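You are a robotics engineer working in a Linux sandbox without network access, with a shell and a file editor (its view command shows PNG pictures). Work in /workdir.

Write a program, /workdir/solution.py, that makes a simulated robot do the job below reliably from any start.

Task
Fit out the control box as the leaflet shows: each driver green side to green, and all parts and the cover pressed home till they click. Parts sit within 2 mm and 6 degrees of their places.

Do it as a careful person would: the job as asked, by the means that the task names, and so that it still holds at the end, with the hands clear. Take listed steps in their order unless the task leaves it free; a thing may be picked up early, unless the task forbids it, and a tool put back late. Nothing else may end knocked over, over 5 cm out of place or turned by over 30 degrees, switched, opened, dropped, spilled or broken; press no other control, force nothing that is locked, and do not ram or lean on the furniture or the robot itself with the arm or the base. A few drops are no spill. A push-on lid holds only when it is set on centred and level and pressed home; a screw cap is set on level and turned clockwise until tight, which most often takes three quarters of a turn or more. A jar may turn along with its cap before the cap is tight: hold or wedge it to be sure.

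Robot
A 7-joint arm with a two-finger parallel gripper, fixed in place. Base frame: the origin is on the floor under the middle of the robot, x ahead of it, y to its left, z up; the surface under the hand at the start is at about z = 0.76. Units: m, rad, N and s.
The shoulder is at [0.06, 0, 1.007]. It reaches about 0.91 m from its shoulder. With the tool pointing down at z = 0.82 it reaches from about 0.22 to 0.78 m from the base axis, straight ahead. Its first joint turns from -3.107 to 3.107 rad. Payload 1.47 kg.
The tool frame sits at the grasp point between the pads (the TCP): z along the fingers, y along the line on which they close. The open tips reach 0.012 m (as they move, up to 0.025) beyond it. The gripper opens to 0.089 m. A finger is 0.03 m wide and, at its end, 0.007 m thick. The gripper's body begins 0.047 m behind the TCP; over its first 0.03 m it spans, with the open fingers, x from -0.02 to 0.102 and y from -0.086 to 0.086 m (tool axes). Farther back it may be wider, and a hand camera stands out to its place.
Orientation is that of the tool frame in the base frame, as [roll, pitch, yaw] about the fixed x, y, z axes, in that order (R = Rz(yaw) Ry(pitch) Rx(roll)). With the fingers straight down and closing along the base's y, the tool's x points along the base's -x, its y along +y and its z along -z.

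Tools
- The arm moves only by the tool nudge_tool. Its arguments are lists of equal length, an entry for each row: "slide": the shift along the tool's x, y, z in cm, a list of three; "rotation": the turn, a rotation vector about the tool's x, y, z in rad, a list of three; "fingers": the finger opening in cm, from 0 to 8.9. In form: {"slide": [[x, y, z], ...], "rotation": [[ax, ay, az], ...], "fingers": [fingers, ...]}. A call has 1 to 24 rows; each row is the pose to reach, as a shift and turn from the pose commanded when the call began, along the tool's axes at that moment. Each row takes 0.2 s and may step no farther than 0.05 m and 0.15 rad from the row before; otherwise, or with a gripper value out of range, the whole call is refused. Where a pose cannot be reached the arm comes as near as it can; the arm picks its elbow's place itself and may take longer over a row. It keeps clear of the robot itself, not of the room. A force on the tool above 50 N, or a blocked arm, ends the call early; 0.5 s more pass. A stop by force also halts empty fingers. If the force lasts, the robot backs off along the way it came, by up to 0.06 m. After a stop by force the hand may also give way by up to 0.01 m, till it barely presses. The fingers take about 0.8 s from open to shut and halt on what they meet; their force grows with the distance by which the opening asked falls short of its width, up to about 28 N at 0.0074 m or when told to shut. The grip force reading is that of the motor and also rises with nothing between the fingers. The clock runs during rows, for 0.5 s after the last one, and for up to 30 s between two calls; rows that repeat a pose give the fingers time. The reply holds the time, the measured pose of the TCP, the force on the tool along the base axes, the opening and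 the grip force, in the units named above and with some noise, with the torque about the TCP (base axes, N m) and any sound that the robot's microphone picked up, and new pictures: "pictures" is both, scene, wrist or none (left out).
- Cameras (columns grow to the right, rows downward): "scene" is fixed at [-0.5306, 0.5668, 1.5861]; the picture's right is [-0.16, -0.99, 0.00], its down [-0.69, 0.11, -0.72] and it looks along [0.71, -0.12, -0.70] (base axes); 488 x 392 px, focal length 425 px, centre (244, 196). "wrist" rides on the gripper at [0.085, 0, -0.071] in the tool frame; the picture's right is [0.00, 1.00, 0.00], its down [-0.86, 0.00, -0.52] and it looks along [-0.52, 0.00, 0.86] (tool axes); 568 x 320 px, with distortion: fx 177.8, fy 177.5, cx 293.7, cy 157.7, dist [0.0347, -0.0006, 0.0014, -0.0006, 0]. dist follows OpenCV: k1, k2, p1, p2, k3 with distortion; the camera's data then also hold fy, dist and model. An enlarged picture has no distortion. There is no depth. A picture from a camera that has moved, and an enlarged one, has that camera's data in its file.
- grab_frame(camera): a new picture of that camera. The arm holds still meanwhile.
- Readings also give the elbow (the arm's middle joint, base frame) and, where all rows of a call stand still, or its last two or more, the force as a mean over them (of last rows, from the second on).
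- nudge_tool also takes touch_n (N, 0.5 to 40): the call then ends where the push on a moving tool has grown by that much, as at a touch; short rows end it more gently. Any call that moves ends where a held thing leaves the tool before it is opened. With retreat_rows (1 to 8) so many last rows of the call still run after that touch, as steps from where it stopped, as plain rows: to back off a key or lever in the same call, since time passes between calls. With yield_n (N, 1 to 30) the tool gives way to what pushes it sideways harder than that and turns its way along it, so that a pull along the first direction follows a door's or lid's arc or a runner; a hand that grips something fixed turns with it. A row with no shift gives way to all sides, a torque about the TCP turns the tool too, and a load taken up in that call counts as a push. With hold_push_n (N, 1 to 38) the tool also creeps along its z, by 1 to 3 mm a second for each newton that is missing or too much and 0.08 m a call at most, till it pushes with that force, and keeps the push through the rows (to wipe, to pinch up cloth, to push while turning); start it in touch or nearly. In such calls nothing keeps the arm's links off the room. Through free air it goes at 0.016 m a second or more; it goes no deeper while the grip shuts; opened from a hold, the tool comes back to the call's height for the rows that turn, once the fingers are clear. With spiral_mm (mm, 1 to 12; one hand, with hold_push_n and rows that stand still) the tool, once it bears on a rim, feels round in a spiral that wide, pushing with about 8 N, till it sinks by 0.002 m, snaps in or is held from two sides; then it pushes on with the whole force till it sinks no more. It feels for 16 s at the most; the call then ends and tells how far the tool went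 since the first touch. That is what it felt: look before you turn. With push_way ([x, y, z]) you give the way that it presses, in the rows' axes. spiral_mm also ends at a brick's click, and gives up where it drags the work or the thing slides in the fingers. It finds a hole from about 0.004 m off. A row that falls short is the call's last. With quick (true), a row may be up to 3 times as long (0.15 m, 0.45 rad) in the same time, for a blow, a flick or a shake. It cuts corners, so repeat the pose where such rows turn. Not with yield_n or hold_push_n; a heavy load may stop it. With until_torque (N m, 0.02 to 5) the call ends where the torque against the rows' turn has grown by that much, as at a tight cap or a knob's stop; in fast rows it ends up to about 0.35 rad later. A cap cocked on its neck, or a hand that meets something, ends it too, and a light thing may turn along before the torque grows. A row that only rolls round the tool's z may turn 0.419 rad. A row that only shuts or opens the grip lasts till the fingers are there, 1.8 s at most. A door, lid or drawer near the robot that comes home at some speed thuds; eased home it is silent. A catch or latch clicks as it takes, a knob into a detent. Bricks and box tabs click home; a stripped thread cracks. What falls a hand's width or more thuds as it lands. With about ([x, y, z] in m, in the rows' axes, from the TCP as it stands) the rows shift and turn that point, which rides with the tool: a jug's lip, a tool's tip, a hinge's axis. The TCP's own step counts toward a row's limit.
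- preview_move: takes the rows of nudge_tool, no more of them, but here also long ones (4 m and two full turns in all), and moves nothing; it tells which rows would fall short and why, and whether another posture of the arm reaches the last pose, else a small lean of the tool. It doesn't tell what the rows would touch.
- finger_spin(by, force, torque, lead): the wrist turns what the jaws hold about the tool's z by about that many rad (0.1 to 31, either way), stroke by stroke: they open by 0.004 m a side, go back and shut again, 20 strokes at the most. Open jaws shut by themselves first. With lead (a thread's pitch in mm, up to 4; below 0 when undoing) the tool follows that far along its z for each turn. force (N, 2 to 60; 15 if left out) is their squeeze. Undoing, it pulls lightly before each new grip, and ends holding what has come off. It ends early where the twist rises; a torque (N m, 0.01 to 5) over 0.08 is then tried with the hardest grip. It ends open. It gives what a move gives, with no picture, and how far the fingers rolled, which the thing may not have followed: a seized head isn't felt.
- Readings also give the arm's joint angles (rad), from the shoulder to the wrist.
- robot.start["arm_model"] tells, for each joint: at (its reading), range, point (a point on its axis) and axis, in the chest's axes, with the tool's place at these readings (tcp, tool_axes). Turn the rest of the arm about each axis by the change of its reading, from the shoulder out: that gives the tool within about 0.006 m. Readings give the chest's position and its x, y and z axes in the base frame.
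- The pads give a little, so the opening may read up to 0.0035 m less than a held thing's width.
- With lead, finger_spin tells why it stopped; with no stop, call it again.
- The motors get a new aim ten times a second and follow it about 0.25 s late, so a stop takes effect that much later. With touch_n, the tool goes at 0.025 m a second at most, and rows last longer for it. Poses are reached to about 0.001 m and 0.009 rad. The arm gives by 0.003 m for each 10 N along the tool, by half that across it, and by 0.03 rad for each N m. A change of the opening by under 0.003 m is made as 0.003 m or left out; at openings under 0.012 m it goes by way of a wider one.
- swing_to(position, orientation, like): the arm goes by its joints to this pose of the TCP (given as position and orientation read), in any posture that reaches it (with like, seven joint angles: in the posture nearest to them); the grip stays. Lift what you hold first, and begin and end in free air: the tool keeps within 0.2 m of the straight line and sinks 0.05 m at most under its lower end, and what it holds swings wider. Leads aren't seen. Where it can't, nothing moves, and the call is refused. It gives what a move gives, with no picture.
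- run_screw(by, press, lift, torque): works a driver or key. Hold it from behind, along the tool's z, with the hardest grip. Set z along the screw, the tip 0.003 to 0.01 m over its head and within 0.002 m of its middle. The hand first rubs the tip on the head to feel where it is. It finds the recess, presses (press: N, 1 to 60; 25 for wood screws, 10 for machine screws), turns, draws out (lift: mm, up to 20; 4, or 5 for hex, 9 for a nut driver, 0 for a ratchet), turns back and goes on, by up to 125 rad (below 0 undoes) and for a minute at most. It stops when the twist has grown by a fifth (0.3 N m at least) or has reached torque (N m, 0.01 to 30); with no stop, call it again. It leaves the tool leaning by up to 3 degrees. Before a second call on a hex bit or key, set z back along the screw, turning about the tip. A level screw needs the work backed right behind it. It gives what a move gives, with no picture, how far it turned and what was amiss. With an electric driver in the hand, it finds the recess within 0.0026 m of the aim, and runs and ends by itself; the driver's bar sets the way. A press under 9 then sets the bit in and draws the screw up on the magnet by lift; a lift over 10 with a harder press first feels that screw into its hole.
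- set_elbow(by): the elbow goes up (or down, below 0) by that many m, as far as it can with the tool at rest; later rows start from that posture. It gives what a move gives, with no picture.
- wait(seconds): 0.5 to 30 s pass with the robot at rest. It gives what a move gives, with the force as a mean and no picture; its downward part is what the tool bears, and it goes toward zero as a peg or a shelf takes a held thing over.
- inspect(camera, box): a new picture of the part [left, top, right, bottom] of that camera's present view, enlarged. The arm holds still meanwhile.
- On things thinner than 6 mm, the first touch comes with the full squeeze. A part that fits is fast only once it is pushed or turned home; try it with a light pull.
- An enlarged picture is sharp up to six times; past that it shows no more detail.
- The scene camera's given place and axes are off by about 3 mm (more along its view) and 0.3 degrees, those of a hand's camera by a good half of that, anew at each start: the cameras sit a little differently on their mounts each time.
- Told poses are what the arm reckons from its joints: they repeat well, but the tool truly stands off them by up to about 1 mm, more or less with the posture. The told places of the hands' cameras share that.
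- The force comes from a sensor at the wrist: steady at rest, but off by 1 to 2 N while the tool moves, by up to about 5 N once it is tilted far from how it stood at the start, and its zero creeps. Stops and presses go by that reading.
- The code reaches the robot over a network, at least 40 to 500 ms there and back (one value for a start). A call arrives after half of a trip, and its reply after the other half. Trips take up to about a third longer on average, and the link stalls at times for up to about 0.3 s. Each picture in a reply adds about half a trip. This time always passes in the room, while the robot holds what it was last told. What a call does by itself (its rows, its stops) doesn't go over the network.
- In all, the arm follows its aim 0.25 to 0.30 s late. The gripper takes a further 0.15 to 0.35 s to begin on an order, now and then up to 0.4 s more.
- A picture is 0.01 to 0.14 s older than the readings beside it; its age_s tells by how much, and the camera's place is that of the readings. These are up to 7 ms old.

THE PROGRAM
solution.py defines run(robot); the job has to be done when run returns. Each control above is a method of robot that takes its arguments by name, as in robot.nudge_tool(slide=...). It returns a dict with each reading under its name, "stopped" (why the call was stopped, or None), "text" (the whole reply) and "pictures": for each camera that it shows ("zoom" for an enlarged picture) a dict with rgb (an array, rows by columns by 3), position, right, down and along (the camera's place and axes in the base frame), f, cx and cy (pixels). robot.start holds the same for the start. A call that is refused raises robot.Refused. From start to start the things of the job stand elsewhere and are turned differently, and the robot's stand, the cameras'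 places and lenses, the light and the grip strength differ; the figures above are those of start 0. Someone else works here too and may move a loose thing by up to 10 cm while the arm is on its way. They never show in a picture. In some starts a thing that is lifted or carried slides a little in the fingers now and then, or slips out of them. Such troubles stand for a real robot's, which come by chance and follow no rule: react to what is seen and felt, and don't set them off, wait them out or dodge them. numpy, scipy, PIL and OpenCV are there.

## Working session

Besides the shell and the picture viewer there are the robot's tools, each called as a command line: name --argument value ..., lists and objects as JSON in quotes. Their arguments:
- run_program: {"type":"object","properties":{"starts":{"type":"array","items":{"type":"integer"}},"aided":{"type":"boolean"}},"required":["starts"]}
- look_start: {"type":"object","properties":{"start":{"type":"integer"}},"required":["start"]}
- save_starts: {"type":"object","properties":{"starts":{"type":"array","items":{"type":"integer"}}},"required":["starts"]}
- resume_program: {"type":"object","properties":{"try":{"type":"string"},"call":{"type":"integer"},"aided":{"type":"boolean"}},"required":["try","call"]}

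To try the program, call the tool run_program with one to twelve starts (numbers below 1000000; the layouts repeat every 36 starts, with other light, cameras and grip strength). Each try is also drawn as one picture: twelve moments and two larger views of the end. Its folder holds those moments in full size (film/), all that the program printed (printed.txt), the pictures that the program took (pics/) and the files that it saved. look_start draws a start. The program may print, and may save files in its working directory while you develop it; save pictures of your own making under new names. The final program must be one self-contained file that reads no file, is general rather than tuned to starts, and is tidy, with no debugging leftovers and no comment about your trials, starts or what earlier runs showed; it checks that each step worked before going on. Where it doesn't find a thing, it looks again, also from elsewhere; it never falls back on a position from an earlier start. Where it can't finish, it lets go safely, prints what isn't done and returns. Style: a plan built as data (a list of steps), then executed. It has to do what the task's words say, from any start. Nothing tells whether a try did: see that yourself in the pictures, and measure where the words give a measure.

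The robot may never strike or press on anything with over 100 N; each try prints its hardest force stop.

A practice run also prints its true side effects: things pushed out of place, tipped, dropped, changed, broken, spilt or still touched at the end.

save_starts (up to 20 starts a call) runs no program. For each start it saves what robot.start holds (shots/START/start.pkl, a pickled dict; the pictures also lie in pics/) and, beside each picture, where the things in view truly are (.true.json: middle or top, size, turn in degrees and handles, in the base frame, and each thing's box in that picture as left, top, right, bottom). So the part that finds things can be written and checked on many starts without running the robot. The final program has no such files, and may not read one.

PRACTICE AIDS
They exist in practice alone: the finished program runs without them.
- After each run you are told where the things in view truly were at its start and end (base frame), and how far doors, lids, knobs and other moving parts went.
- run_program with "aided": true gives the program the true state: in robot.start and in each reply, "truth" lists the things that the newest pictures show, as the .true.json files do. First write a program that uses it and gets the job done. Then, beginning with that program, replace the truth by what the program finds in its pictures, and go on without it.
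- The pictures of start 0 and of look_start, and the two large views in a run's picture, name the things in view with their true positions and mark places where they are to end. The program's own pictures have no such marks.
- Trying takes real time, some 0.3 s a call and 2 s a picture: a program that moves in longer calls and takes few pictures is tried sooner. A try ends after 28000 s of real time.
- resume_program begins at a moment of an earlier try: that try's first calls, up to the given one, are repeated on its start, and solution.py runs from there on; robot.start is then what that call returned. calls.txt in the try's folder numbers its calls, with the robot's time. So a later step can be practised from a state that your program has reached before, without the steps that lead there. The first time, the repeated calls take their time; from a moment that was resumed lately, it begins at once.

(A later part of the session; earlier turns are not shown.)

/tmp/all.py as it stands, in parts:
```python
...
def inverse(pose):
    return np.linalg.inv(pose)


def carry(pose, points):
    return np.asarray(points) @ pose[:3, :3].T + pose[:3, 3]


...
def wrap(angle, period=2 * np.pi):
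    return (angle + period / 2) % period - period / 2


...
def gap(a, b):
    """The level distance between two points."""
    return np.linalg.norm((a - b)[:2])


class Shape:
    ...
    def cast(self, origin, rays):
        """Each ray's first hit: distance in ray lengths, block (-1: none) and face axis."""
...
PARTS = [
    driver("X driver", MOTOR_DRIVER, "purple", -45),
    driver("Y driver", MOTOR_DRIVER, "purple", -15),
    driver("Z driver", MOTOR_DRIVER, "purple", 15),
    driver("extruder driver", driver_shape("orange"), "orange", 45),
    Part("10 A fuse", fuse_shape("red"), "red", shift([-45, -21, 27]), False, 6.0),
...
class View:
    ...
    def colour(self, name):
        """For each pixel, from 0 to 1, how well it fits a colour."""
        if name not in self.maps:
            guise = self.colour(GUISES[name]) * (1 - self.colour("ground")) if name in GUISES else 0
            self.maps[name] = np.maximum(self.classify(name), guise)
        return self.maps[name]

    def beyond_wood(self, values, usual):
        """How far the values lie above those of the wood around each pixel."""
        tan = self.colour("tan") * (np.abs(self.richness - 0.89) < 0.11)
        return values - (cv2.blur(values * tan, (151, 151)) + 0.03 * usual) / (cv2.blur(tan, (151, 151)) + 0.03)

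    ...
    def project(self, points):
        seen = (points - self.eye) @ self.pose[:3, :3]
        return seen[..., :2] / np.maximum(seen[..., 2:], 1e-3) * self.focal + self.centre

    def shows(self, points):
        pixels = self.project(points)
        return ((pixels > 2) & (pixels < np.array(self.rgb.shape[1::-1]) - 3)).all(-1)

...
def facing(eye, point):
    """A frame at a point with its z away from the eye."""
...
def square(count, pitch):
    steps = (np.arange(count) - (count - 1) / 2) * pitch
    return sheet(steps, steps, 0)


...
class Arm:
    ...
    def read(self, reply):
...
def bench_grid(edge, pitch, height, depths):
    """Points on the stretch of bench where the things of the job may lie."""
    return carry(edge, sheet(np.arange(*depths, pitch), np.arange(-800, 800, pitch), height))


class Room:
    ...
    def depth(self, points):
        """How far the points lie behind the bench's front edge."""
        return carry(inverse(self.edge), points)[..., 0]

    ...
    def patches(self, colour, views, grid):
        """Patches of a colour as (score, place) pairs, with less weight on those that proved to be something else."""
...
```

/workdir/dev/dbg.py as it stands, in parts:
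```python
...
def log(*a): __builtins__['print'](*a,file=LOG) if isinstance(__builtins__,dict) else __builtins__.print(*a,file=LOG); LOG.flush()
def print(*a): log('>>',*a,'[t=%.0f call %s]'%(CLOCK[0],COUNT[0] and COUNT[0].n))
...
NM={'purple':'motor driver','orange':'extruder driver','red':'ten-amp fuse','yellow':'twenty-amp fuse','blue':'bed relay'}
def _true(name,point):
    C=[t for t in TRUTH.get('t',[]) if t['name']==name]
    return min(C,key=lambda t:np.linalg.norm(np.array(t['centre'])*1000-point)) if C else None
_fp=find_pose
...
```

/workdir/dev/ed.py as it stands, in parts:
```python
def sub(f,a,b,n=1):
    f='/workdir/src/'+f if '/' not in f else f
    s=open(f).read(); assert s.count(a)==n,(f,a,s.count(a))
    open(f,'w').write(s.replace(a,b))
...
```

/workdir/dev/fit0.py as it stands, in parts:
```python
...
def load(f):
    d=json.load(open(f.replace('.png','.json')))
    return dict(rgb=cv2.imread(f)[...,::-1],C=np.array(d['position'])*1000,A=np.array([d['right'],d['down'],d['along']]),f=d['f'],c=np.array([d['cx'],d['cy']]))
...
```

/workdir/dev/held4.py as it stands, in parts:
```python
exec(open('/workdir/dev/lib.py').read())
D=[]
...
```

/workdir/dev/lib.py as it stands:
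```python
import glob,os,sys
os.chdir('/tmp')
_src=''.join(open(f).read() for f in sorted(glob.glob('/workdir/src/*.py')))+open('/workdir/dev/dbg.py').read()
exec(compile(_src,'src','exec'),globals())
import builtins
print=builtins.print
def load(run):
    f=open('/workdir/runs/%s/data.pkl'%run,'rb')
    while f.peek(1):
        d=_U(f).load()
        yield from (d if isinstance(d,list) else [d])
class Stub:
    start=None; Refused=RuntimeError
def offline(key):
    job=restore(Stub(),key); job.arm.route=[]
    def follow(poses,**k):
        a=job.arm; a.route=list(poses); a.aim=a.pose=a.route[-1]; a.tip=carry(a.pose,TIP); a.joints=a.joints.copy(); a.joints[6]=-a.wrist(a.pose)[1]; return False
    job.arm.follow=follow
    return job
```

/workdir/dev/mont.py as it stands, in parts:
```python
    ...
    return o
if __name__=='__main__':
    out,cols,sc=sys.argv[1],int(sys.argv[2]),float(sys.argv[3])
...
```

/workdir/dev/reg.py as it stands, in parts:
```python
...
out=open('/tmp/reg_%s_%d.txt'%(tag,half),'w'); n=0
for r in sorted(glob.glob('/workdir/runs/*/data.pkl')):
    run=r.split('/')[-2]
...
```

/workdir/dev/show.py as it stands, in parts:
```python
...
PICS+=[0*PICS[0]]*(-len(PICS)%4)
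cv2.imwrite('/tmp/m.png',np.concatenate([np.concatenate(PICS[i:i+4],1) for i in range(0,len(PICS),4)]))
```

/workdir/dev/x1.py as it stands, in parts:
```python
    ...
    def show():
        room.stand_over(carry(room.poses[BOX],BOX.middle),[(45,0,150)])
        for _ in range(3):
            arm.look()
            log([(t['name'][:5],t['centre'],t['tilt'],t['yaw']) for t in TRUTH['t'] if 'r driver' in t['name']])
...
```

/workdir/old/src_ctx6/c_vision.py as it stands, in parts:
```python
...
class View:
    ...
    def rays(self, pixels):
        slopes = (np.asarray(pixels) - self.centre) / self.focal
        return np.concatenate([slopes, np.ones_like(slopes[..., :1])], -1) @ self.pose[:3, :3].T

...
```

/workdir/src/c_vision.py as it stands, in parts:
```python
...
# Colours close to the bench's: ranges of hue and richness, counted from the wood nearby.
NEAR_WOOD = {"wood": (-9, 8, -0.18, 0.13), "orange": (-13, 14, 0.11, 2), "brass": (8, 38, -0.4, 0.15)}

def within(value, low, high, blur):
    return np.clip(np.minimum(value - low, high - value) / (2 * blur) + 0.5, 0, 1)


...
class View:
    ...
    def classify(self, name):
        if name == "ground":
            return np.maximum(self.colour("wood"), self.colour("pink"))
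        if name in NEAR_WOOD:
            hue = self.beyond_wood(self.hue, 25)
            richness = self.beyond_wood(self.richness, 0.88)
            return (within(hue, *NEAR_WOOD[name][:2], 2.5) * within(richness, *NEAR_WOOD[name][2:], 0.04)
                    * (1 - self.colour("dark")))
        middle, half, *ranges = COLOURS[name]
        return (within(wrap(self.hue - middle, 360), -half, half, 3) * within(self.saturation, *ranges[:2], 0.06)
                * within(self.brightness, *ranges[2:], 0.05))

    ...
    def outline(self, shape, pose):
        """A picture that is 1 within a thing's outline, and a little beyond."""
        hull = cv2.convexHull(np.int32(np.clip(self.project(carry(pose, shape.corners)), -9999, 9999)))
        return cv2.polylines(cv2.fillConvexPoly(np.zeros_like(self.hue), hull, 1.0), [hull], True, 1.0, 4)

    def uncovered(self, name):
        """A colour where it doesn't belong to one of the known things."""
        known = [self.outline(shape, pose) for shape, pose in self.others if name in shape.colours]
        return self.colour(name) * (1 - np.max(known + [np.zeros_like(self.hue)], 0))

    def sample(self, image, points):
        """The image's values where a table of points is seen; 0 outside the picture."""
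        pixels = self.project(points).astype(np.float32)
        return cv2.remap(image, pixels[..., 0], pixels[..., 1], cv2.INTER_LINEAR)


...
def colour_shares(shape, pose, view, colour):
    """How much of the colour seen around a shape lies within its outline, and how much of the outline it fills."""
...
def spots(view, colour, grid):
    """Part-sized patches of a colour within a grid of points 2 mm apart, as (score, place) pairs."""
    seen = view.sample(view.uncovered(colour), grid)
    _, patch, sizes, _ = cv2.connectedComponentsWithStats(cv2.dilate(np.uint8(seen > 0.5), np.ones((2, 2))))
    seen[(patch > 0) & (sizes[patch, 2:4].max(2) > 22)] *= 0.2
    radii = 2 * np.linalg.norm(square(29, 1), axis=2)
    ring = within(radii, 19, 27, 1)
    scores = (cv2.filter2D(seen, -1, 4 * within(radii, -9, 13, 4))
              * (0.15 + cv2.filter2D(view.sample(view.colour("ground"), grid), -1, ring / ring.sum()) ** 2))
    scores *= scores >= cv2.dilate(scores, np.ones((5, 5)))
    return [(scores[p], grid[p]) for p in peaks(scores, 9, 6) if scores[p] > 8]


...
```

```bash
cd /workdir; ls shots/3 shots/3/pics; python3 -c "
import json,glob
for f in sorted(glob.glob('shots/3/pics/*.true.json')):
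    d=json.load(open(f)); print(f); 
    for t in (d if isinstance(d,list) else d.get('things',d)): print('  ',str(t)[:160])
"
```

```text
shots/3:
pics
start.pkl

shots/3/pics:
000_scene.json
000_scene.png
000_scene.true.json
000_wrist.json
000_wrist.png
000_wrist.true.json
shots/3/pics/000_scene.true.json
   {'name': 'control box', 'centre': [0.672, 0.05, 0.774], 'size': [0.14, 0.105, 0.027], 'yaw': 178.0, 'tilt': 0, 'foot_top_z': [0.76, 0.787], 'box': [239, 146, 30
   {'name': 'motor driver', 'centre': [0.557, 0.244, 0.767], 'size': [0.015, 0.02, 0.023], 'yaw': -48.0, 'tilt': 102, 'foot_top_z': [0.757, 0.777], 'box': [243, 22
   {'name': 'motor driver', 'centre': [0.691, 0.317, 0.771], 'size': [0.015, 0.02, 0.023], 'yaw': 35.0, 'tilt': 84, 'foot_top_z': [0.759, 0.782]}
   {'name': 'motor driver', 'centre': [0.736, 0.246, 0.767], 'size': [0.015, 0.02, 0.023], 'yaw': -122.0, 'tilt': 102, 'foot_top_z': [0.757, 0.777], 'box': [196, 1
   {'name': 'extruder driver', 'centre': [0.771, -0.071, 0.767], 'size': [0.015, 0.02, 0.023], 'yaw': 107.0, 'tilt': 102, 'foot_top_z': [0.757, 0.777], 'box': [270
   {'name': 'ten-amp fuse', 'centre': [0.688, 0.28, 0.767], 'size': [0.005, 0.019, 0.018], 'yaw': 48.0, 'tilt': 87, 'foot_top_z': [0.764, 0.77], 'box': [198, 205, 
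   {'name': 'twenty-amp fuse', 'centre': [0.52, -0.004, 0.762], 'size': [0.005, 0.019, 0.018], 'yaw': 128.0, 'tilt': 87, 'foot_top_z': [0.759, 0.765], 'box': [319,
   {'name': 'bed relay', 'centre': [0.558, 0.099, 0.768], 'size': [0.016, 0.022, 0.03], 'yaw': -37.0, 'tilt': 90, 'foot_top_z': [0.76, 0.775], 'box': [281, 194, 29
   {'name': 'fan cover', 'centre': [0.613, -0.121, 0.789], 'size': [0.14, 0.105, 0.059], 'yaw': -163.0, 'tilt': 0, 'foot_top_z': [0.76, 0.819], 'box': [295, 127, 3
   {'name': 'antistatic holder', 'centre': [0.643, 0.236, 0.766], 'size': [0.176, 0.1, 0.012], 'yaw': -86.0, 'tilt': 0, 'foot_top_z': [0.76, 0.772], 'box': [194, 1
   {'name': 'flux brush', 'centre': [0.765, 0.04, 0.769], 'size': [0.12, 0.011, 0.019], 'yaw': -90.0, 'tilt': 0, 'foot_top_z': [0.76, 0.779], 'box': [233, 139, 264
   {'name': 'lithium cell', 'centre': [0.798, 0.119, 0.769], 'size': [0.065, 0.019, 0.018], 'yaw': -85.0, 'tilt': 75, 'foot_top_z': [0.757, 0.78], 'box': [211, 150
   {'name': 'test cradle clamp', 'centre': [0.85, 0.007, 0.847], 'handles': [[0.85, 0.028, 0.875]], 'moves': 'turns', 'axis': [-1.0, 0.0, 0.0], 'pivot': [0.85, -0.
   {'name': 'driver board', 'centre': [0.805, 0.24, 0.764], 'size': [0.07, 0.05, 0.008], 'yaw': -82.0, 'tilt': 0, 'foot_top_z': [0.76, 0.768], 'box': [175, 168, 20
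shots/3/pics/000_wrist.true.json
   {'name': 'control box', 'centre': [0.672, 0.05, 0.774], 'size': [0.14, 0.105, 0.027], 'yaw': 178.0, 'tilt': 0, 'foot_top_z': [0.76, 0.787], 'box': [263, 160, 31
   {'name': 'motor driver', 'centre': [0.557, 0.244, 0.767], 'size': [0.015, 0.02, 0.023], 'yaw': -48.0, 'tilt': 102, 'foot_top_z': [0.757, 0.777], 'box': [377, 13
   {'name': 'motor driver', 'centre': [0.691, 0.317, 0.771], 'size': [0.015, 0.02, 0.023], 'yaw': 35.0, 'tilt': 84, 'foot_top_z': [0.759, 0.782], 'box': [394, 191,
   {'name': 'motor driver', 'centre': [0.736, 0.246, 0.767], 'size': [0.015, 0.02, 0.023], 'yaw': -122.0, 'tilt': 102, 'foot_top_z': [0.757, 0.777]}
   {'name': 'extruder driver', 'centre': [0.771, -0.071, 0.767], 'size': [0.015, 0.02, 0.023], 'yaw': 107.0, 'tilt': 102, 'foot_top_z': [0.757, 0.777], 'box': [236
   {'name': 'ten-amp fuse', 'centre': [0.688, 0.28, 0.767], 'size': [0.005, 0.019, 0.018], 'yaw': 48.0, 'tilt': 87, 'foot_top_z': [0.764, 0.77], 'box': [384, 188, 
   {'name': 'twenty-amp fuse', 'centre': [0.52, -0.004, 0.762], 'size': [0.005, 0.019, 0.018], 'yaw': 128.0, 'tilt': 87, 'foot_top_z': [0.759, 0.765], 'box': [252,
   {'name': 'bed relay', 'centre': [0.558, 0.099, 0.768], 'size': [0.016, 0.022, 0.03], 'yaw': -37.0, 'tilt': 90, 'foot_top_z': [0.76, 0.775], 'box': [304, 133, 32
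   {'name': 'fan cover', 'centre': [0.613, -0.121, 0.789], 'size': [0.14, 0.105, 0.059], 'yaw': -163.0, 'tilt': 0, 'foot_top_z': [0.76, 0.819], 'box': [151, 130, 2
   {'name': 'antistatic holder', 'centre': [0.643, 0.236, 0.766], 'size': [0.176, 0.1, 0.012], 'yaw': -86.0, 'tilt': 0, 'foot_top_z': [0.76, 0.772], 'box': [330, 1
   {'name': 'flux brush', 'centre': [0.765, 0.04, 0.769], 'size': [0.12, 0.011, 0.019], 'yaw': -90.0, 'tilt': 0, 'foot_top_z': [0.76, 0.779], 'box': [261, 212, 308
   {'name': 'lithium cell', 'centre': [0.798, 0.119, 0.769], 'size': [0.065, 0.019, 0.018], 'yaw': -85.0, 'tilt': 75, 'foot_top_z': [0.757, 0.78], 'box': [302, 220
   {'name': 'test cradle clamp', 'centre': [0.85, 0.007, 0.847], 'handles': [[0.85, 0.028, 0.875]], 'moves': 'turns', 'axis': [-1.0, 0.0, 0.0], 'pivot': [0.85, -0.
   {'name': 'driver board', 'centre': [0.805, 0.24, 0.764], 'size': [0.07, 0.05, 0.008], 'yaw': -82.0, 'tilt': 0, 'foot_top_z': [0.76, 0.768], 'box': [345, 217, 36
```

```bash
cd /workdir; cat > dev/rank.py <<'EOF'
# rank.py [colours]: rank of the true parts among the survey's sightings, over stored first checkpoints
exec(open('/workdir/dev/lib.py').read())
import json
def surveys():
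    for lg in sorted(glob.glob('/workdir/runs/*/log.txt')):
        run=lg.split('/')[-2]; tx=open(lg).read()
        if run<'029' or not tx.startswith('>> look the bench'): continue
        m=re.search(r'== ck (\d+_\d+)',tx)
        if not m or not glob.glob('/workdir/ck/%s_2.pkl'%m[1]): continue
        lay=int(run.split('start')[1])%36; T={}
        for f in glob.glob('/workdir/shots/%d/pics/*.true.json'%lay):
            d=json.load(open(f))
            for t in (d if isinstance(d,list) else d.get('things',d)): T[t['name'],tuple(t['centre'])]=1
        try: job=offline(m[1])
        except Exception as e: print(run,e); continue
        job.room.doubted=[]; job.room.emptied=[]; job.room.carried=None
        yield run,job,[(n,np.array(c)*1000) for n,c in T]
if __name__=='__main__':
  cols=sys.argv[1:] or list(NM); R={c:[] for c in cols}
  for run,job,T in surveys():
    room=job.room; out=[]
    for c in cols:
        P=[p for n,p in T if n==NM[c]]
        found=[(s*np.interp(room.depth(p),(280,360),(1,.4)),p) for s,p in room.patches(c,room.details,bench_grid(room.edge,2,8,(0,560))) if gap(p,room.arm.shoulder)<880]
        true=[max([s for s,q in found if gap(p,q)<16]+[0]) for p in P]
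        false=[(s,q) for s,q in found if all(gap(p,q)>16 for p in P)]
        f=max(false+[(0,0*Z)],key=lambda x:x[0])
        if P:
            R[c].append((min(true),f[0]))
            if min(true)<1.3*f[0] or min(true)<20:
                what=min(T,key=lambda t:gap(t[1],f[1])); out.append('%s %s / %.0f %s'%(c,np.round(true),f[0],what[0] if gap(what[1],f[1])<35 else f[1].round()))
    if out: print(run,'; '.join(out))
  for c in cols:
    a=np.array(R[c]); print(c,len(a),'true pct',np.percentile(a[:,0],[0,10,50]).round(),'false pct',np.percentile(a[:,1],[50,90,100]).round(),'lost',(a[:,0]<a[:,1]).sum())
EOF
time python3 dev/rank.py
```

```text
029_start15 orange [215.] / 181 [612. 352. 768.]
030_start19 orange [115.] / 103 [816. -62. 768.]
037_start41 orange [115.] / 126 [590. 452. 768.]
037_start46 orange [37.] / 78 bed relay
039_start40 orange [94.] / 137 [814.  34. 768.]
039_start43 orange [42.] / 41 twenty-amp fuse
041_start50 orange [72.] / 82 [766. -52. 768.]
041_start53 orange [41.] / 51 [790. 198. 768.]
041_start55 purple [206. 193.  23.] / 41 bed relay
042_start40 orange [79.] / 135 [814.  34. 768.]
042_start43 orange [43.] / 43 twenty-amp fuse
purple 40 true pct [ 23.  86. 146.] false pct [33. 45. 55.] lost 1
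orange 39 true pct [ 37.  66. 214.] false pct [ 57. 135. 181.] lost 7
red 39 true pct [165. 231. 250.] false pct [40. 59. 71.] lost 0
yellow 39 true pct [222. 253. 287.] false pct [10. 29. 89.] lost 0
blue 40 true pct [305. 362. 401.] false pct [ 83. 107. 125.] lost 0
real	0m41.437s
user	0m37.326s
sys	0m5.454s
```

```bash
cd /workdir; python3 - <<'EOF'
import re
s=open('dev/rank.py').read()
s=s.replace("        try: job=offline","        if lay==23: T['extruder driver',(.711,.362,.767)]=1\n        try: job=offline")
open('dev/rank.py','w').write(s)
EOF
cat > /tmp/v2.py <<'EOF'
__name__='x'
exec(open('/workdir/dev/rank.py').read())
def crop(v,P,size=80,out=130,label=''):
    c=v.project(P); h=size/2*v.focal/np.linalg.norm(P-v.eye); sc=out/2/h
    M=np.array([[sc,0,out/2-sc*c[0]],[0,sc,out/2-sc*c[1]]])
    a=cv2.warpAffine((v.rgb[...,::-1]*255).clip(0,255).astype(np.uint8),M,(out,out),flags=cv2.INTER_CUBIC)
    b=cv2.warpAffine((np.dstack([v.colour('ground'),v.colour('green'),v.colour('orange')])*255).astype(np.uint8),M,(out,out))
    cv2.putText(a,label,(2,12),0,.4,(0,0,0),1)
    return np.concatenate([a,b])
A=[];B=[]
for run,job,T in surveys():
    room=job.room; P=[p for n,p in T if n==NM['orange']][0]
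    F=[(s*np.interp(room.depth(p),(280,360),(1,.4)),p,v) for v in room.details for s,p in room.patches('orange',[v],bench_grid(room.edge,2,8,(0,560))) if gap(p,room.arm.shoulder)<880]
    t=max([f for f in F if gap(f[1],P)<16]+[(0,P,[v for v in room.details if v.shows(P[None])[0]][0])],key=lambda f:f[0]); f=max([f for f in F if gap(f[1],P)>16],key=lambda f:f[0])
    A.append((t[0],crop(t[2],P,label='%s %.0f'%(run[9:],t[0])))); B.append((-f[0],crop(f[2],f[1],label='%s %.0f'%(run[9:],f[0]))))
A.sort(key=lambda a:a[0]); B.sort(key=lambda a:a[0])
cv2.imwrite('/tmp/m.png',np.concatenate([np.concatenate([a[1] for a in L],1) for L in (A[:11],B[:11],B[11:22])]))
EOF
python3 /tmp/v2.py
```

```text
(no output)
```

View /tmp/m.png

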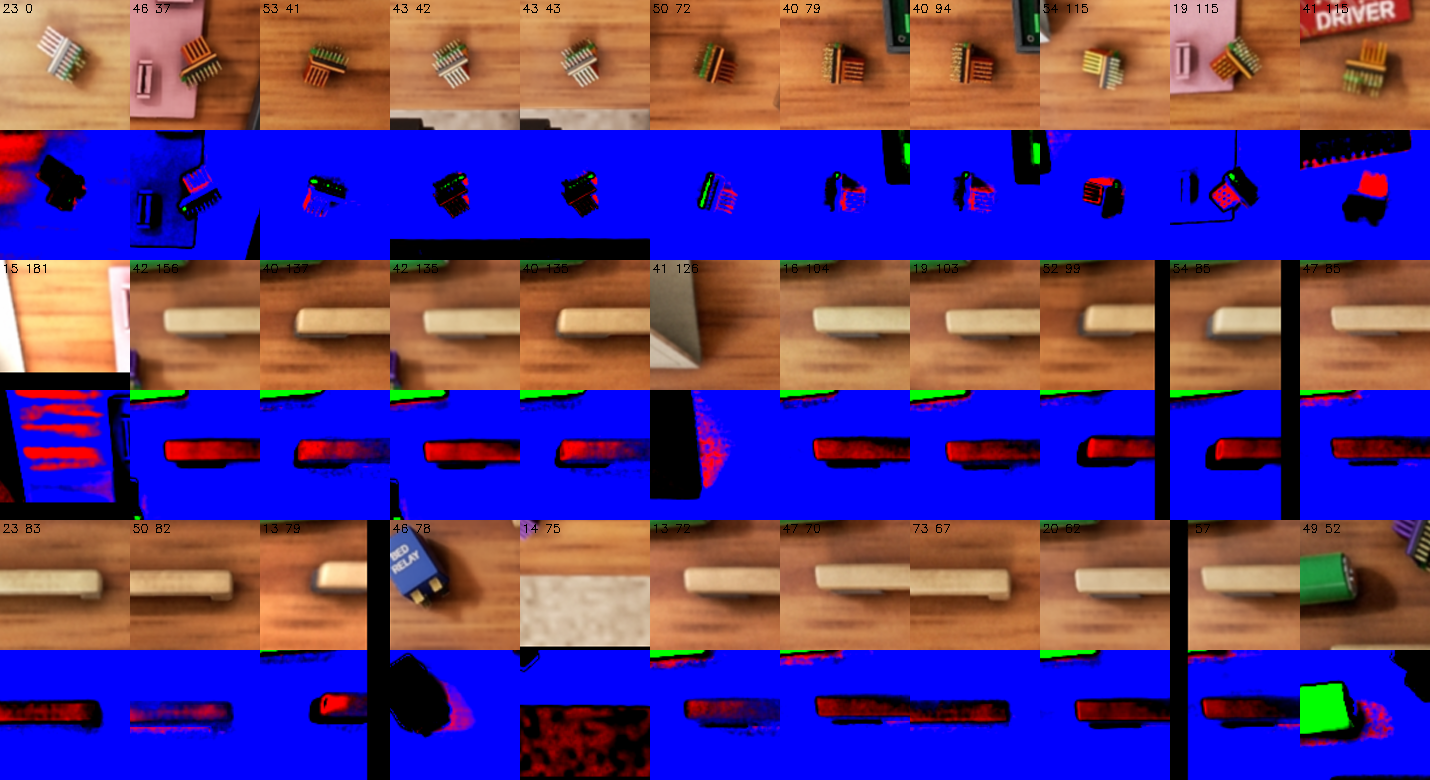

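```bash
cd /workdir; cat > /tmp/v3.py <<'EOF'
s=open('/tmp/v2.py').read()
s=s.replace("np.dstack([v.colour('ground'),v.colour('green'),v.colour('orange')])","np.dstack([v.colour('ground')*.5,rib(v),v.colour('orange')])")
s=s.replace("A=[];B=[]","""A=[];B=[]
def rib(v):
    steps=cv2.morphologyEx(v.tones,cv2.MORPH_GRADIENT,np.ones((5,5))).max(2)
    return np.clip(cv2.erode(steps,np.ones((7,7)))/0.2,0,1)
""")
s+='''
job=offline('55058_460'); print([v.rgb.shape for v in job.room.details])
cv2.imwrite('/tmp/m2.png',np.concatenate([np.concatenate([(v.rgb[...,::-1]*255).clip(0,255),np.dstack([v.colour('ground')*.5,rib(v),v.colour('orange')])*255],1) for v in job.room.details]).astype(np.uint8))
'''
exec(s)
EOF
python3 /tmp/v3.py
```

```text
[(319, 568, 3), (319, 568, 3), (319, 568, 3), (319, 568, 3)]
```

View /tmp/m2.png

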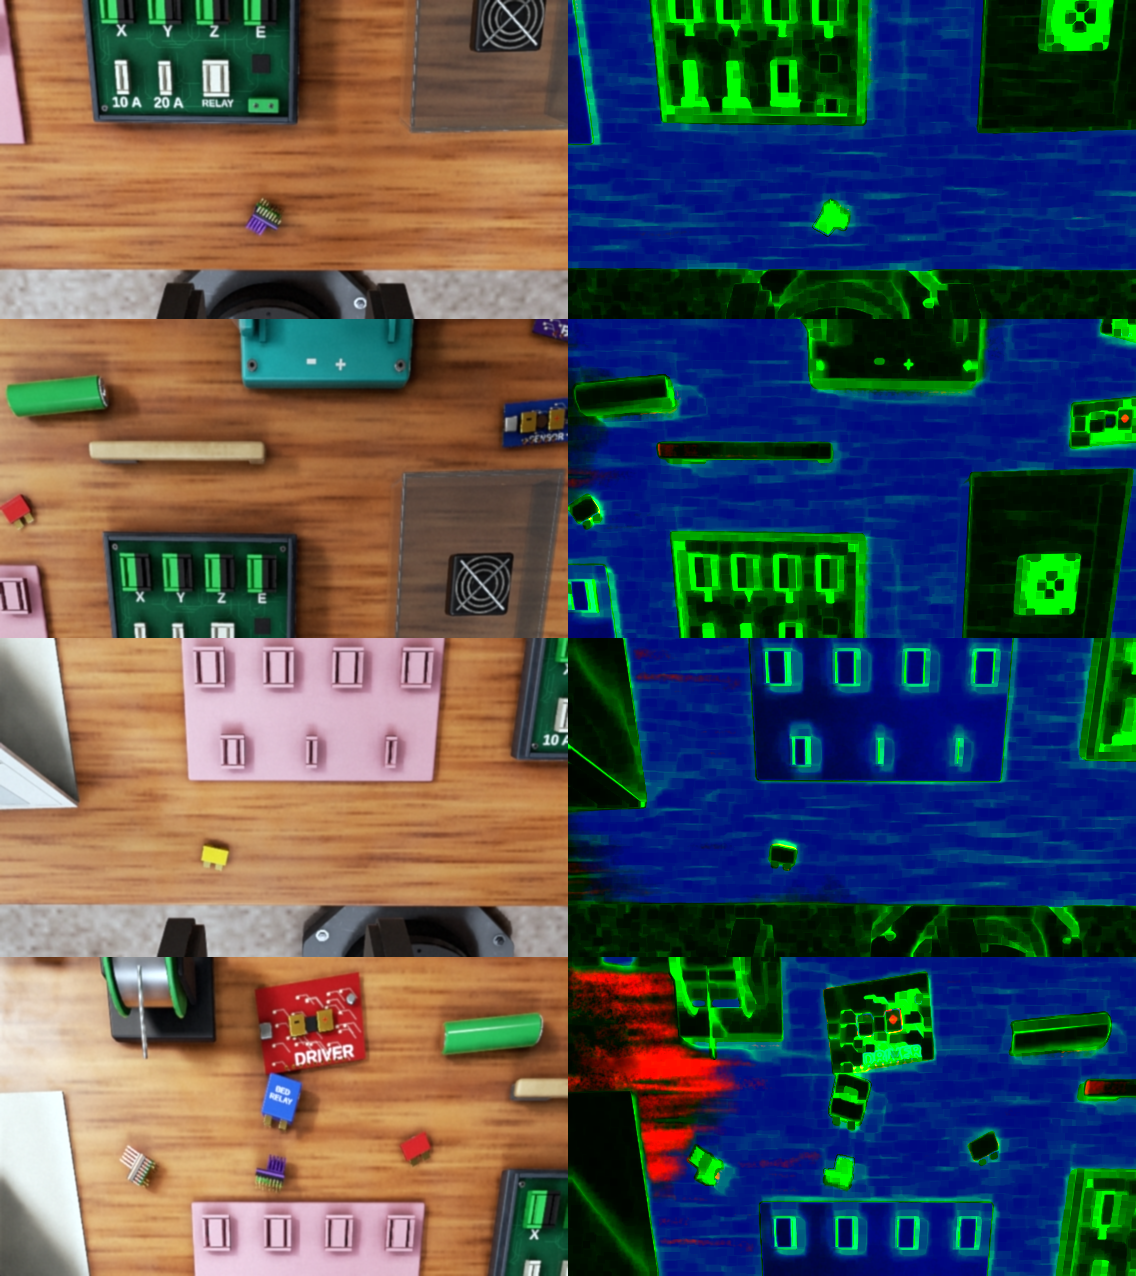

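```bash
cd /workdir; python3 - <<'EOF'
exec(open('dev/ed.py').read())
sub('src/c_vision.py','''        if name in NEAR_WOOD:
            hue''','''        if name == "ribbed":
            steps = cv2.morphologyEx(self.tones, cv2.MORPH_GRADIENT, np.ones((5, 5))).max(2)
            return within(cv2.erode(steps, np.ones((8, 8))), 0.11, 2, 0.04)
        if name in NEAR_WOOD:
            hue''')
sub('src/c_vision.py','''    def sample(self, image, points):''','''    def signs(self, name):
        """Signs of a loose part of some colour. A driver's is easily lost in glare, but its fins and pins show."""
        if name not in ("purple", "orange"):
            return self.uncovered(name)
        ribbed = self.colour("ribbed")
        foreign = sum(map(self.colour, {"purple", "red", "yellow", "blue", "pink", "board"} - {name}))
        known = np.max([self.outline(*other) for other in self.others] + [np.zeros_like(ribbed)], 0)
        return (self.uncovered(name) * np.maximum(cv2.dilate(ribbed, np.ones((9, 9))), 0.3)
                + 0.4 * ribbed * np.clip(1 - 3 * cv2.blur(foreign, (11, 11)) - known, 0, 1))

    def sample(self, image, points):''')
sub('src/c_vision.py','''    seen = view.sample(view.uncovered(colour), grid)
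    _, patch''','''    seen = view.sample(view.signs(colour), grid)
    _, patch''')
sub('dev/rank.py',"false=[(s,q) for s,q in found if all(gap(p,q)>16 for p in P)]","false=[(s,q) for s,q in found if all(gap(p,q)>16 for p in P+[p for n,p in T if n=='motor driver'])]")
EOF
cat dev/ed.py; python3 dev/rank.py purple orange
```

```text
def sub(f,a,b,n=1):
    f='/workdir/src/'+f if '/' not in f else f
    s=open(f).read(); assert s.count(a)==n,(f,a,s.count(a))
    open(f,'w').write(s.replace(a,b))
def between(f,a,b,new):
    f='/workdir/src/'+f if '/' not in f else f
    s=open(f).read(); i=s.index(a); j=s.index(b,i+1) if b else len(s)
    open(f,'w').write(s[:i]+new+s[j:])
030_start17 purple [199. 348. 329.] / 155 extruder driver
030_start18 purple [174. 345. 368.] / 173 extruder driver
037_start41 purple [193. 116. 240.] / 91 extruder driver
037_start54 purple [121. 351. 400.] / 127 extruder driver
039_start40 purple [194. 282. 339.] / 165 extruder driver
041_start49 purple [135. 359. 361.] / 136 extruder driver
041_start55 purple [317. 272. 106.] / 140 extruder driver
042_start40 purple [193. 287. 333.] / 165 extruder driver
043_start22 purple [291. 223. 340.] / 190 extruder driver
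043_start23 orange [101.] / 101 [762.  82. 768.]
purple 40 true pct [106. 170. 243.] false pct [137. 166. 190.] lost 3
orange 40 true pct [101. 207. 332.] false pct [ 58.  89. 130.] lost 0
```

```bash
cd /workdir; python3 - <<'EOF'
exec(open('dev/ed.py').read())
sub('src/c_vision.py','{"purple", "red", "yellow", "blue", "pink", "board"}','{"purple", "orange", "red", "yellow", "blue", "pink", "board"}')
sub('src/c_vision.py','np.maximum(cv2.dilate(ribbed, np.ones((9, 9))), 0.3)','np.clip(2 * cv2.blur(ribbed, (11, 11)), 0.25, 1)')
EOF
python3 dev/rank.py purple orange;  python3 /tmp/v3.py
```

```text
030_start18 purple [107. 345. 368.] / 94 extruder driver
037_start54 purple [ 86. 349. 399.] / 95 extruder driver
041_start55 purple [317. 263.  97.] / 127 extruder driver
purple 40 true pct [ 86. 133. 250.] false pct [ 67. 127. 146.] lost 2
orange 40 true pct [100. 206. 324.] false pct [53. 75. 97.] lost 0
[(319, 568, 3), (319, 568, 3), (319, 568, 3), (319, 568, 3)]
```

View /tmp/m.png

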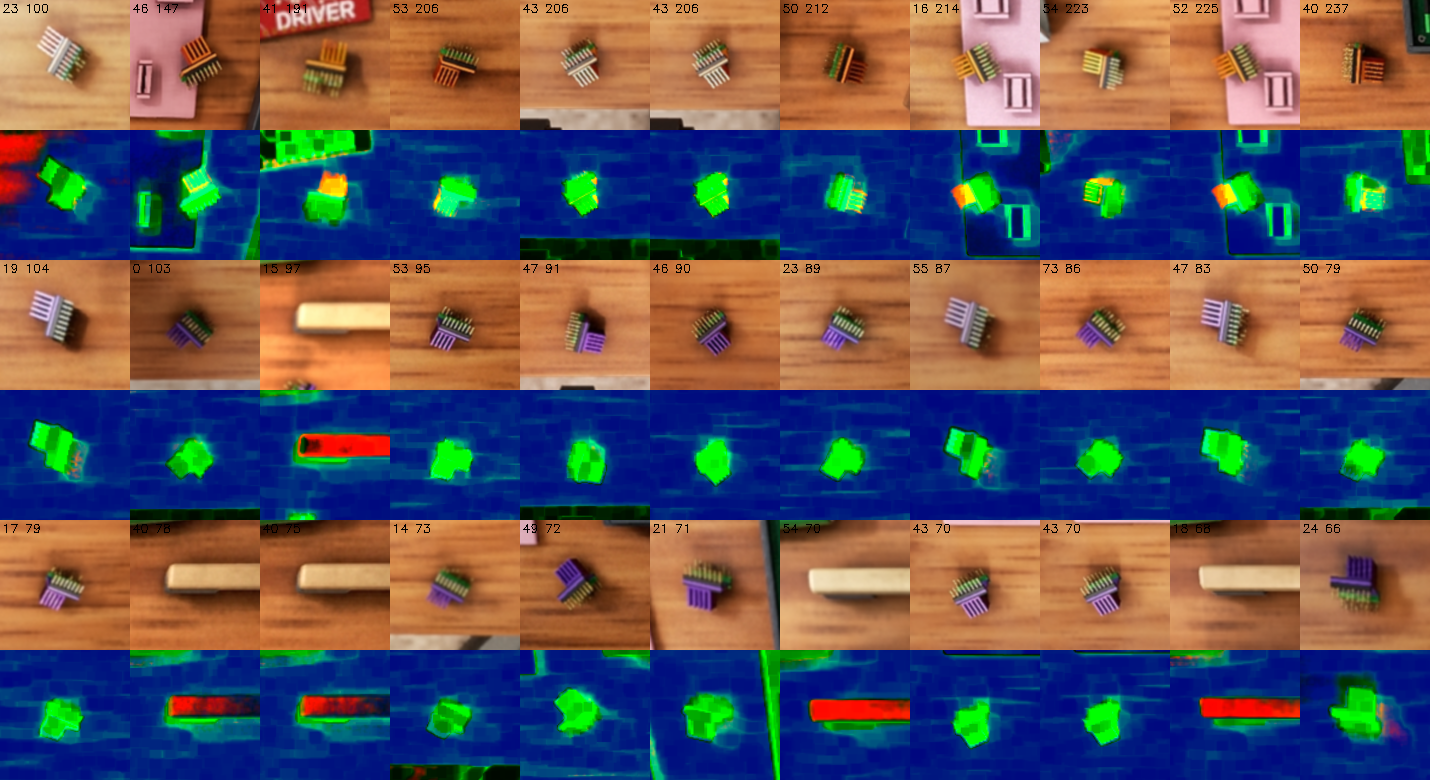

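```bash
cd /workdir; cat > /tmp/px.py <<'EOF'
exec(open('/workdir/dev/lib.py').read())
names={id(p.shape):p for p in PARTS}; S={'orange':[],'red':[],'out':[]}; rng=np.random.default_rng(0)
for r in sorted(glob.glob('/workdir/runs/*/data.pkl')):
    run=r.split('/')[-2]
    if run<'037': continue
    n={}
    for d in load(run):
        if d['kind']!='pose': continue
        part=names[id(d['shape'])]
        if part.colour not in S or n.get(part.colour,0)>2: continue
        TRUTH['t']=d['truth']; t=_true(NM[part.colour],d['near']); pose=d['result'][1]
        if not t or np.linalg.norm(np.array(t['centre'])*1000-carry(pose,part.shape.middle))>3: continue
        n[part.colour]=n.get(part.colour,0)+1
        for v in d['views']:
            sh=part.shape; pts=carry(facing(v.eye,carry(pose,sh.middle)),square(120,sh.radius/40)); rays=(pts-v.eye).reshape(-1,3)
            b=sh.cast(carry(inverse(pose),v.eye),rays@pose[:3,:3])[1].reshape(120,120)
            m=cv2.erode(np.uint8((b>=0)&(sh.colour[b]==sh.colours.index(part.colour))),np.ones((3,3)))>0
            F=np.stack([v.sample(x.astype(np.float32),pts) for x in (wrap(v.beyond_wood(wrap(v.hue,360),25),360),v.beyond_wood(v.richness,.88),v.brightness,v.colour('orange'),wrap(v.hue,360))],-1)
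            S[part.colour].append(F[m][rng.permutation(m.sum())[:400]])
            o=cv2.erode(np.uint8(b<0),np.ones((5,5)))>0; S['out'].append(F[o][rng.permutation(o.sum())[:400]])
S={k:np.concatenate(v) for k,v in S.items()}; pickle.dump(S,open('/tmp/px.pkl','wb'))
ims=[]
for a,rng_ in ((1,(-.7,.5)),(2,(0,1.3))):
    row=[]
    for k in ('orange','red','out'):
        H=np.histogram2d(S[k][:,a],S[k][:,0],(60,80),(rng_,(-45,35)))[0]; H=np.log1p(H); im=cv2.applyColorMap(np.uint8(255*H/H.max()),cv2.COLORMAP_INFERNO)[::-1]
        im=cv2.resize(im,None,fx=5,fy=5,interpolation=0)
        for h in (-30,-20,-13,0,14): cv2.line(im,((h+45)*5,0),((h+45)*5,300),(0,255,0),1)
        for y in ((0,.11) if a==1 else (.17,.5,1)): yy=int(300-300*(y-rng_[0])/(rng_[1]-rng_[0])); cv2.line(im,(0,yy),(400,yy),(255,255,0),1)
        cv2.putText(im,k,(3,14),0,.5,(255,255,255)); row.append(im)
    ims.append(np.concatenate(row,1))
cv2.imwrite('/tmp/m.png',np.concatenate(ims)); print({k:(len(v),v[:,3].mean()) for k,v in S.items()})
EOF
time python3 /tmp/px.py
```

```text
{'orange': (71742, np.float32(0.7661364)), 'red': (68000, np.float32(0.010580401)), 'out': (148000, np.float32(0.0019610852))}
real	0m15.119s
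user	0m14.169s
sys	0m1.827s
```

View /tmp/m.png

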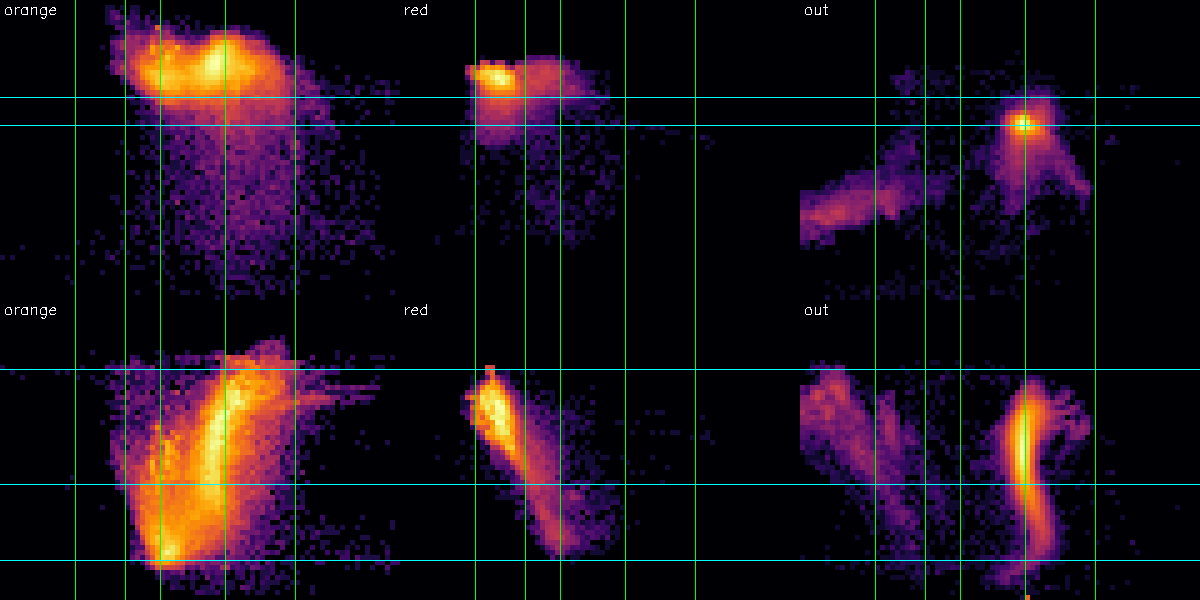

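```bash
cd /workdir; cat > dev/rego.py <<'EOF'
# rego.py tag half colour: re-run find_pose on all stored looks (true and false) for one colour
exec(open('/workdir/dev/lib.py').read())
names={id(p.shape):p for p in PARTS}
tag,half,col=sys.argv[1],int(sys.argv[2]),sys.argv[3]; out=open('/tmp/rego_%s_%d.txt'%(tag,half),'w'); n=0
for r in sorted(glob.glob('/workdir/runs/*/data.pkl')):
    run=r.split('/')[-2]
    if run<'037': continue
    for i,d in enumerate(load(run)):
        if d['kind']!='pose' or names[id(d['shape'])].colour!=col: continue
        part=names[id(d['shape'])]; TRUTH['t']=d['truth']; t=_true(NM[col],d['near']); n+=1
        if n%2!=half: continue
        s,pose=_fp(d['shape'],d['views'],d['near'],d['things'],[])
        sh,fi=np.max([colour_shares(part.shape,pose,v,part.colour) for v in d['views']],0)
        real=bool(t) and np.linalg.norm(np.array(t['centre'])*1000-d['near'])<22
        e=np.linalg.norm(carry(pose,part.shape.middle)-np.array(t['centre'])*1000) if t else 99; dt=np.degrees(np.arccos(np.clip(pose[2,2],-1,1)))-t['tilt'] if t else 0
        print('%s/%d %d %.2f %.2f %.2f %.2f %.1f %.0f'%(run,i,real,s*(.4+.6*sh)*min(sh*fi/part.solid,1),s,sh,fi,e,dt),file=out,flush=True)
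EOF
export OMP_NUM_THREADS=1 OPENBLAS_NUM_THREADS=1
time (python3 dev/rego.py a 0 orange & python3 dev/rego.py a 1 orange; wait)
python3 - <<'EOF'
exec(open('dev/ed.py').read())
sub('src/c_vision.py','"orange": (-13, 14,','"orange": (-19, 14,')
EOF
time (python3 dev/rego.py b 0 orange & python3 dev/rego.py b 1 orange; wait)
cat > /tmp/cmp.py <<'EOF'
import sys,glob,numpy as np
L=[{l.split()[0]:l.split()[1:] for f in glob.glob('/tmp/rego_%s_*.txt'%t) for l in open(f)} for t in sys.argv[1:]]
for D in L:
    T=np.array([float(v[1]) for v in D.values() if v[0]=='1']); F=np.array([float(v[1]) for v in D.values() if v[0]=='0'])
    print(len(T),np.percentile(T,[0,5,25,50]).round(2),len(F),np.percentile(F,[50,90,100]).round(2))
for k in sorted(L[0]):
    V=[D[k] for D in L]
    if any((v[0]=='1' and (float(v[1])<.33 or float(v[5])>3.5 or abs(float(v[6]))>7)) or (v[0]=='0' and float(v[1])>.12) for v in V): print(k,' | '.join(' '.join(v) for v in V))
EOF
python3 /tmp/cmp.py a b
```

```text
Still running in the background as job /tmp/bash_jobs.1000/bf9276231e9a (pid 6639).
real	7m3.379s
user	13m53.868s
sys	0m2.025s
```

```bash
cat /tmp/bash_jobs.1000/bf9276231e9a/stdout
```

```text
134 [0.15 0.28 0.37 0.42] 88 [0.   0.03 0.09]
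134 [0.23 0.29 0.39 0.45] 88 [0.   0.03 0.09]
037_start41/11 1 0.32 0.42 0.61 0.45 0.4 0 | 1 0.33 0.43 0.62 0.45 0.4 0
037_start46/13 1 0.35 0.37 0.90 0.37 2.1 0 | 1 0.31 0.33 0.93 0.45 1.7 0
037_start54/13 1 0.30 0.38 0.65 0.37 1.1 0 | 1 0.31 0.39 0.69 0.37 1.1 0
038_start42/4 1 0.29 0.33 0.79 0.37 0.8 0 | 1 0.30 0.34 0.82 0.37 0.7 0
039_start40/26 1 0.36 0.38 0.93 0.43 1.6 180 | 1 0.39 0.40 0.94 0.53 2.7 2
039_start40/36 1 0.32 0.34 0.90 0.68 2.0 0 | 1 0.33 0.35 0.90 0.68 2.0 0
039_start40/38 1 0.30 0.32 0.93 0.53 1.1 0 | 1 0.32 0.34 0.93 0.55 1.1 0
039_start42/24 1 0.26 0.31 0.77 0.29 0.6 3 | 1 0.27 0.31 0.81 0.35 0.6 3
039_start42/25 1 0.27 0.30 0.87 0.38 0.3 0 | 1 0.28 0.30 0.88 0.42 0.3 0
039_start47/27 1 0.29 0.30 0.92 0.70 1.0 -1 | 1 0.30 0.31 0.93 0.69 0.7 1
039_start47/30 1 0.31 0.33 0.92 0.53 1.2 0 | 1 0.33 0.35 0.93 0.60 1.2 0
042_start42/27 1 0.26 0.30 0.76 0.30 1.2 2 | 1 0.26 0.30 0.81 0.36 1.3 2
042_start42/28 1 0.27 0.29 0.89 0.42 0.7 0 | 1 0.27 0.29 0.90 0.47 0.7 0
043_start23/40 1 0.15 0.29 0.58 0.21 1.7 0 | 1 0.25 0.31 0.68 0.32 1.7 0
043_start23/50 1 0.22 0.30 0.53 0.42 2.4 0 | 1 0.23 0.32 0.54 0.45 2.4 0
043_start23/90 1 0.27 0.29 0.85 0.30 1.8 0 | 1 0.28 0.30 0.87 0.38 1.8 0
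043_start23/93 1 0.31 0.34 0.85 0.25 1.5 0 | 1 0.33 0.36 0.87 0.33 1.5 0
```

```bash
cd /workdir; python3 - <<'EOF'
import glob,re
F={};T={}
for lg in sorted(glob.glob('runs/0[34]*/log.txt')):
    run=lg.split('/')[1]
    if run<'037': continue
    cur=None
    for l in open(lg):
        if l.startswith('>> ') and not l.startswith('>>  '): cur=re.sub(r' \[t=.*','',l[3:].strip()).replace('fit the ','')
        m=re.search(r'examine \[.*?\] (-?\d\.\d\d) \[',l)
        if m:
            e=re.search(r'err ([\d.]+),',l); k='purple' if cur[0] in 'XYZ' else cur
            (T if e and float(e[1])<5 else F).setdefault(k,[]).append((float(m[1]),run,l.split()[-1],e and e[1]))
for k in T: print(k,len(T[k]),'true low',sorted(T[k])[:5],'\n   false',len(F.get(k,[])),sorted(F.get(k,[]),key=lambda x:-x[0])[:7])
EOF
```

```text
purple 375 true low [(0.24, '043_start22', '0', '0.3'), (0.25, '042_start42', '22', '3.3'), (0.27, '043_start24', '1', '0.4'), (0.31, '037_start41', '8', '0.5'), (0.31, '037_start54', '0', '2.7')] 
   false 16 [(0.17, '038_start47', '4', '75.6'), (0.15, '041_start55', '15', '188.0'), (0.1, '038_start40', '3', '452.5'), (0.09, '038_start47', '3', '146.1'), (0.09, '038_start49', '4', '74.3'), (0.09, '038_start53', '3', '320.8'), (0.09, '038_start53', '4', '51.0')]
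extruder driver 133 true low [(0.15, '043_start23', '43', '1.7'), (0.22, '043_start23', '53', '2.4'), (0.26, '039_start42', '27', '0.6'), (0.26, '042_start42', '30', '1.2'), (0.27, '037_start41', '23', '0.4')] 
   false 89 [(0.23, '039_start42', '28', '10.7'), (0.11, '038_start42', '5', '274.2'), (0.11, '038_start43', '5', '109.7'), (0.09, '043_start23', '90', None), (0.08, '038_start52', '6', '172.3'), (0.07, '041_start53', '25', '236.4'), (0.07, '043_start23', '75', None)]
10 A fuse 101 true low [(0.27, '042_start43', '31', '0.5'), (0.34, '042_start42', '40', '0.8'), (0.39, '041_start52', '28', '1.2'), (0.42, '043_start21', '28', '1.1'), (0.44, '038_start52', '7', '1.3')] 
   false 20 [(0.3, '042_start43', '34', None), (0.2, '042_start43', '33', None), (0.18, '038_start55', '8', '274.0'), (0.15, '038_start53', '9', '189.5'), (0.14, '038_start43', '9', '333.5'), (0.13, '038_start45', '9', '233.6'), (0.13, '038_start48', '8', None)]
20 A fuse 96 true low [(0.44, '039_start42', '43', '3.7'), (0.48, '039_start42', '48', '0.8'), (0.48, '042_start42', '46', '1.4'), (0.49, '039_start42', '49', '1.2'), (0.5, '037_start0', '45', '0.6')] 
   false 6 [(0.2, '038_start49', '13', '364.9'), (0.1, '038_start43', '11', '430.4'), (0.1, '038_start49', '12', '234.5'), (0.08, '038_start42', '10', '204.9'), (0.05, '038_start52', '11', '147.4'), (0.01, '039_start42', '47', '10.8')]
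bed relay 80 true low [(0.35, '038_start42', '11', '0.9'), (0.35, '039_start42', '55', '1.7'), (0.37, '039_start42', '57', '0.7'), (0.38, '037_start39', '57', '0.8'), (0.38, '038_start55', '10', '0.9')] 
   false 29 [(0.29, '037_start39', '56', None), (0.29, '038_start43', '14', '307.8'), (0.27, '037_start0', '53', '270.7'), (0.25, '038_start45', '13', '329.6'), (0.24, '037_start39', '55', None), (0.22, '037_start0', '60', '281.5'), (0.22, '038_start47', '12', '566.0')]
```

```bash
cd /workdir; sed -i 's/        if n%2!=half: continue/        if n%2!=half or (len(sys.argv)>4 and t and np.linalg.norm(np.array(t["centre"])*1000-d["near"])<22): continue/' dev/rego.py; export OMP_NUM_THREADS=1 OPENBLAS_NUM_THREADS=1; for c in blue red yellow purple; do python3 dev/rego.py n$c 0 $c neg & python3 dev/rego.py n$c 1 $c neg; wait; echo $c; cat /tmp/rego_n${c}_*.txt | sort -k3 -r | head -6; done
```

```text
blue
037_start39/24 0 0.28 0.29 0.96 0.83 99.0 0
037_start39/23 0 0.25 0.26 0.95 0.83 99.0 0
037_start0/29 0 0.14 0.33 0.72 0.42 270.7 -3
038_start43/14 0 0.13 0.39 0.59 0.46 307.9 -34
038_start45/13 0 0.12 0.32 0.61 0.46 329.6 -48
037_start0/31 0 0.10 0.26 0.64 0.48 281.3 -53
red
042_start43/30 0 0.29 0.30 0.95 0.69 99.0 0
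038_start55/8 0 0.11 0.22 0.50 0.88 274.2 -68
038_start45/9 0 0.09 0.26 0.37 0.89 233.3 0
042_start43/29 0 0.09 0.16 0.78 0.50 99.0 0
038_start43/9 0 0.05 0.24 0.27 0.79 333.5 -1
038_start55/7 0 0.05 0.15 0.40 0.82 299.1 -19
yellow
038_start49/13 0 0.09 0.22 0.80 0.35 364.5 7
038_start52/11 0 0.01 0.07 0.64 0.19 146.9 8
038_start42/10 0 0.00 0.18 0.13 0.01 204.9 15
038_start49/12 0 0.00 0.17 0.29 0.03 233.8 13
038_start43/11 0 0.00 0.16 0.25 0.04 435.5 -4
purple
038_start47/4 0 0.16 0.18 0.82 0.28 74.5 -8
041_start55/13 0 0.15 0.16 0.82 0.24 188.0 -15
038_start40/3 0 0.09 0.16 0.29 0.60 456.9 3
038_start47/3 0 0.08 0.14 0.33 0.85 146.2 -102
038_start53/3 0 0.08 0.14 0.25 0.70 320.1 -7
038_start53/4 0 0.01 0.14 0.43 0.06 50.9 -7
```

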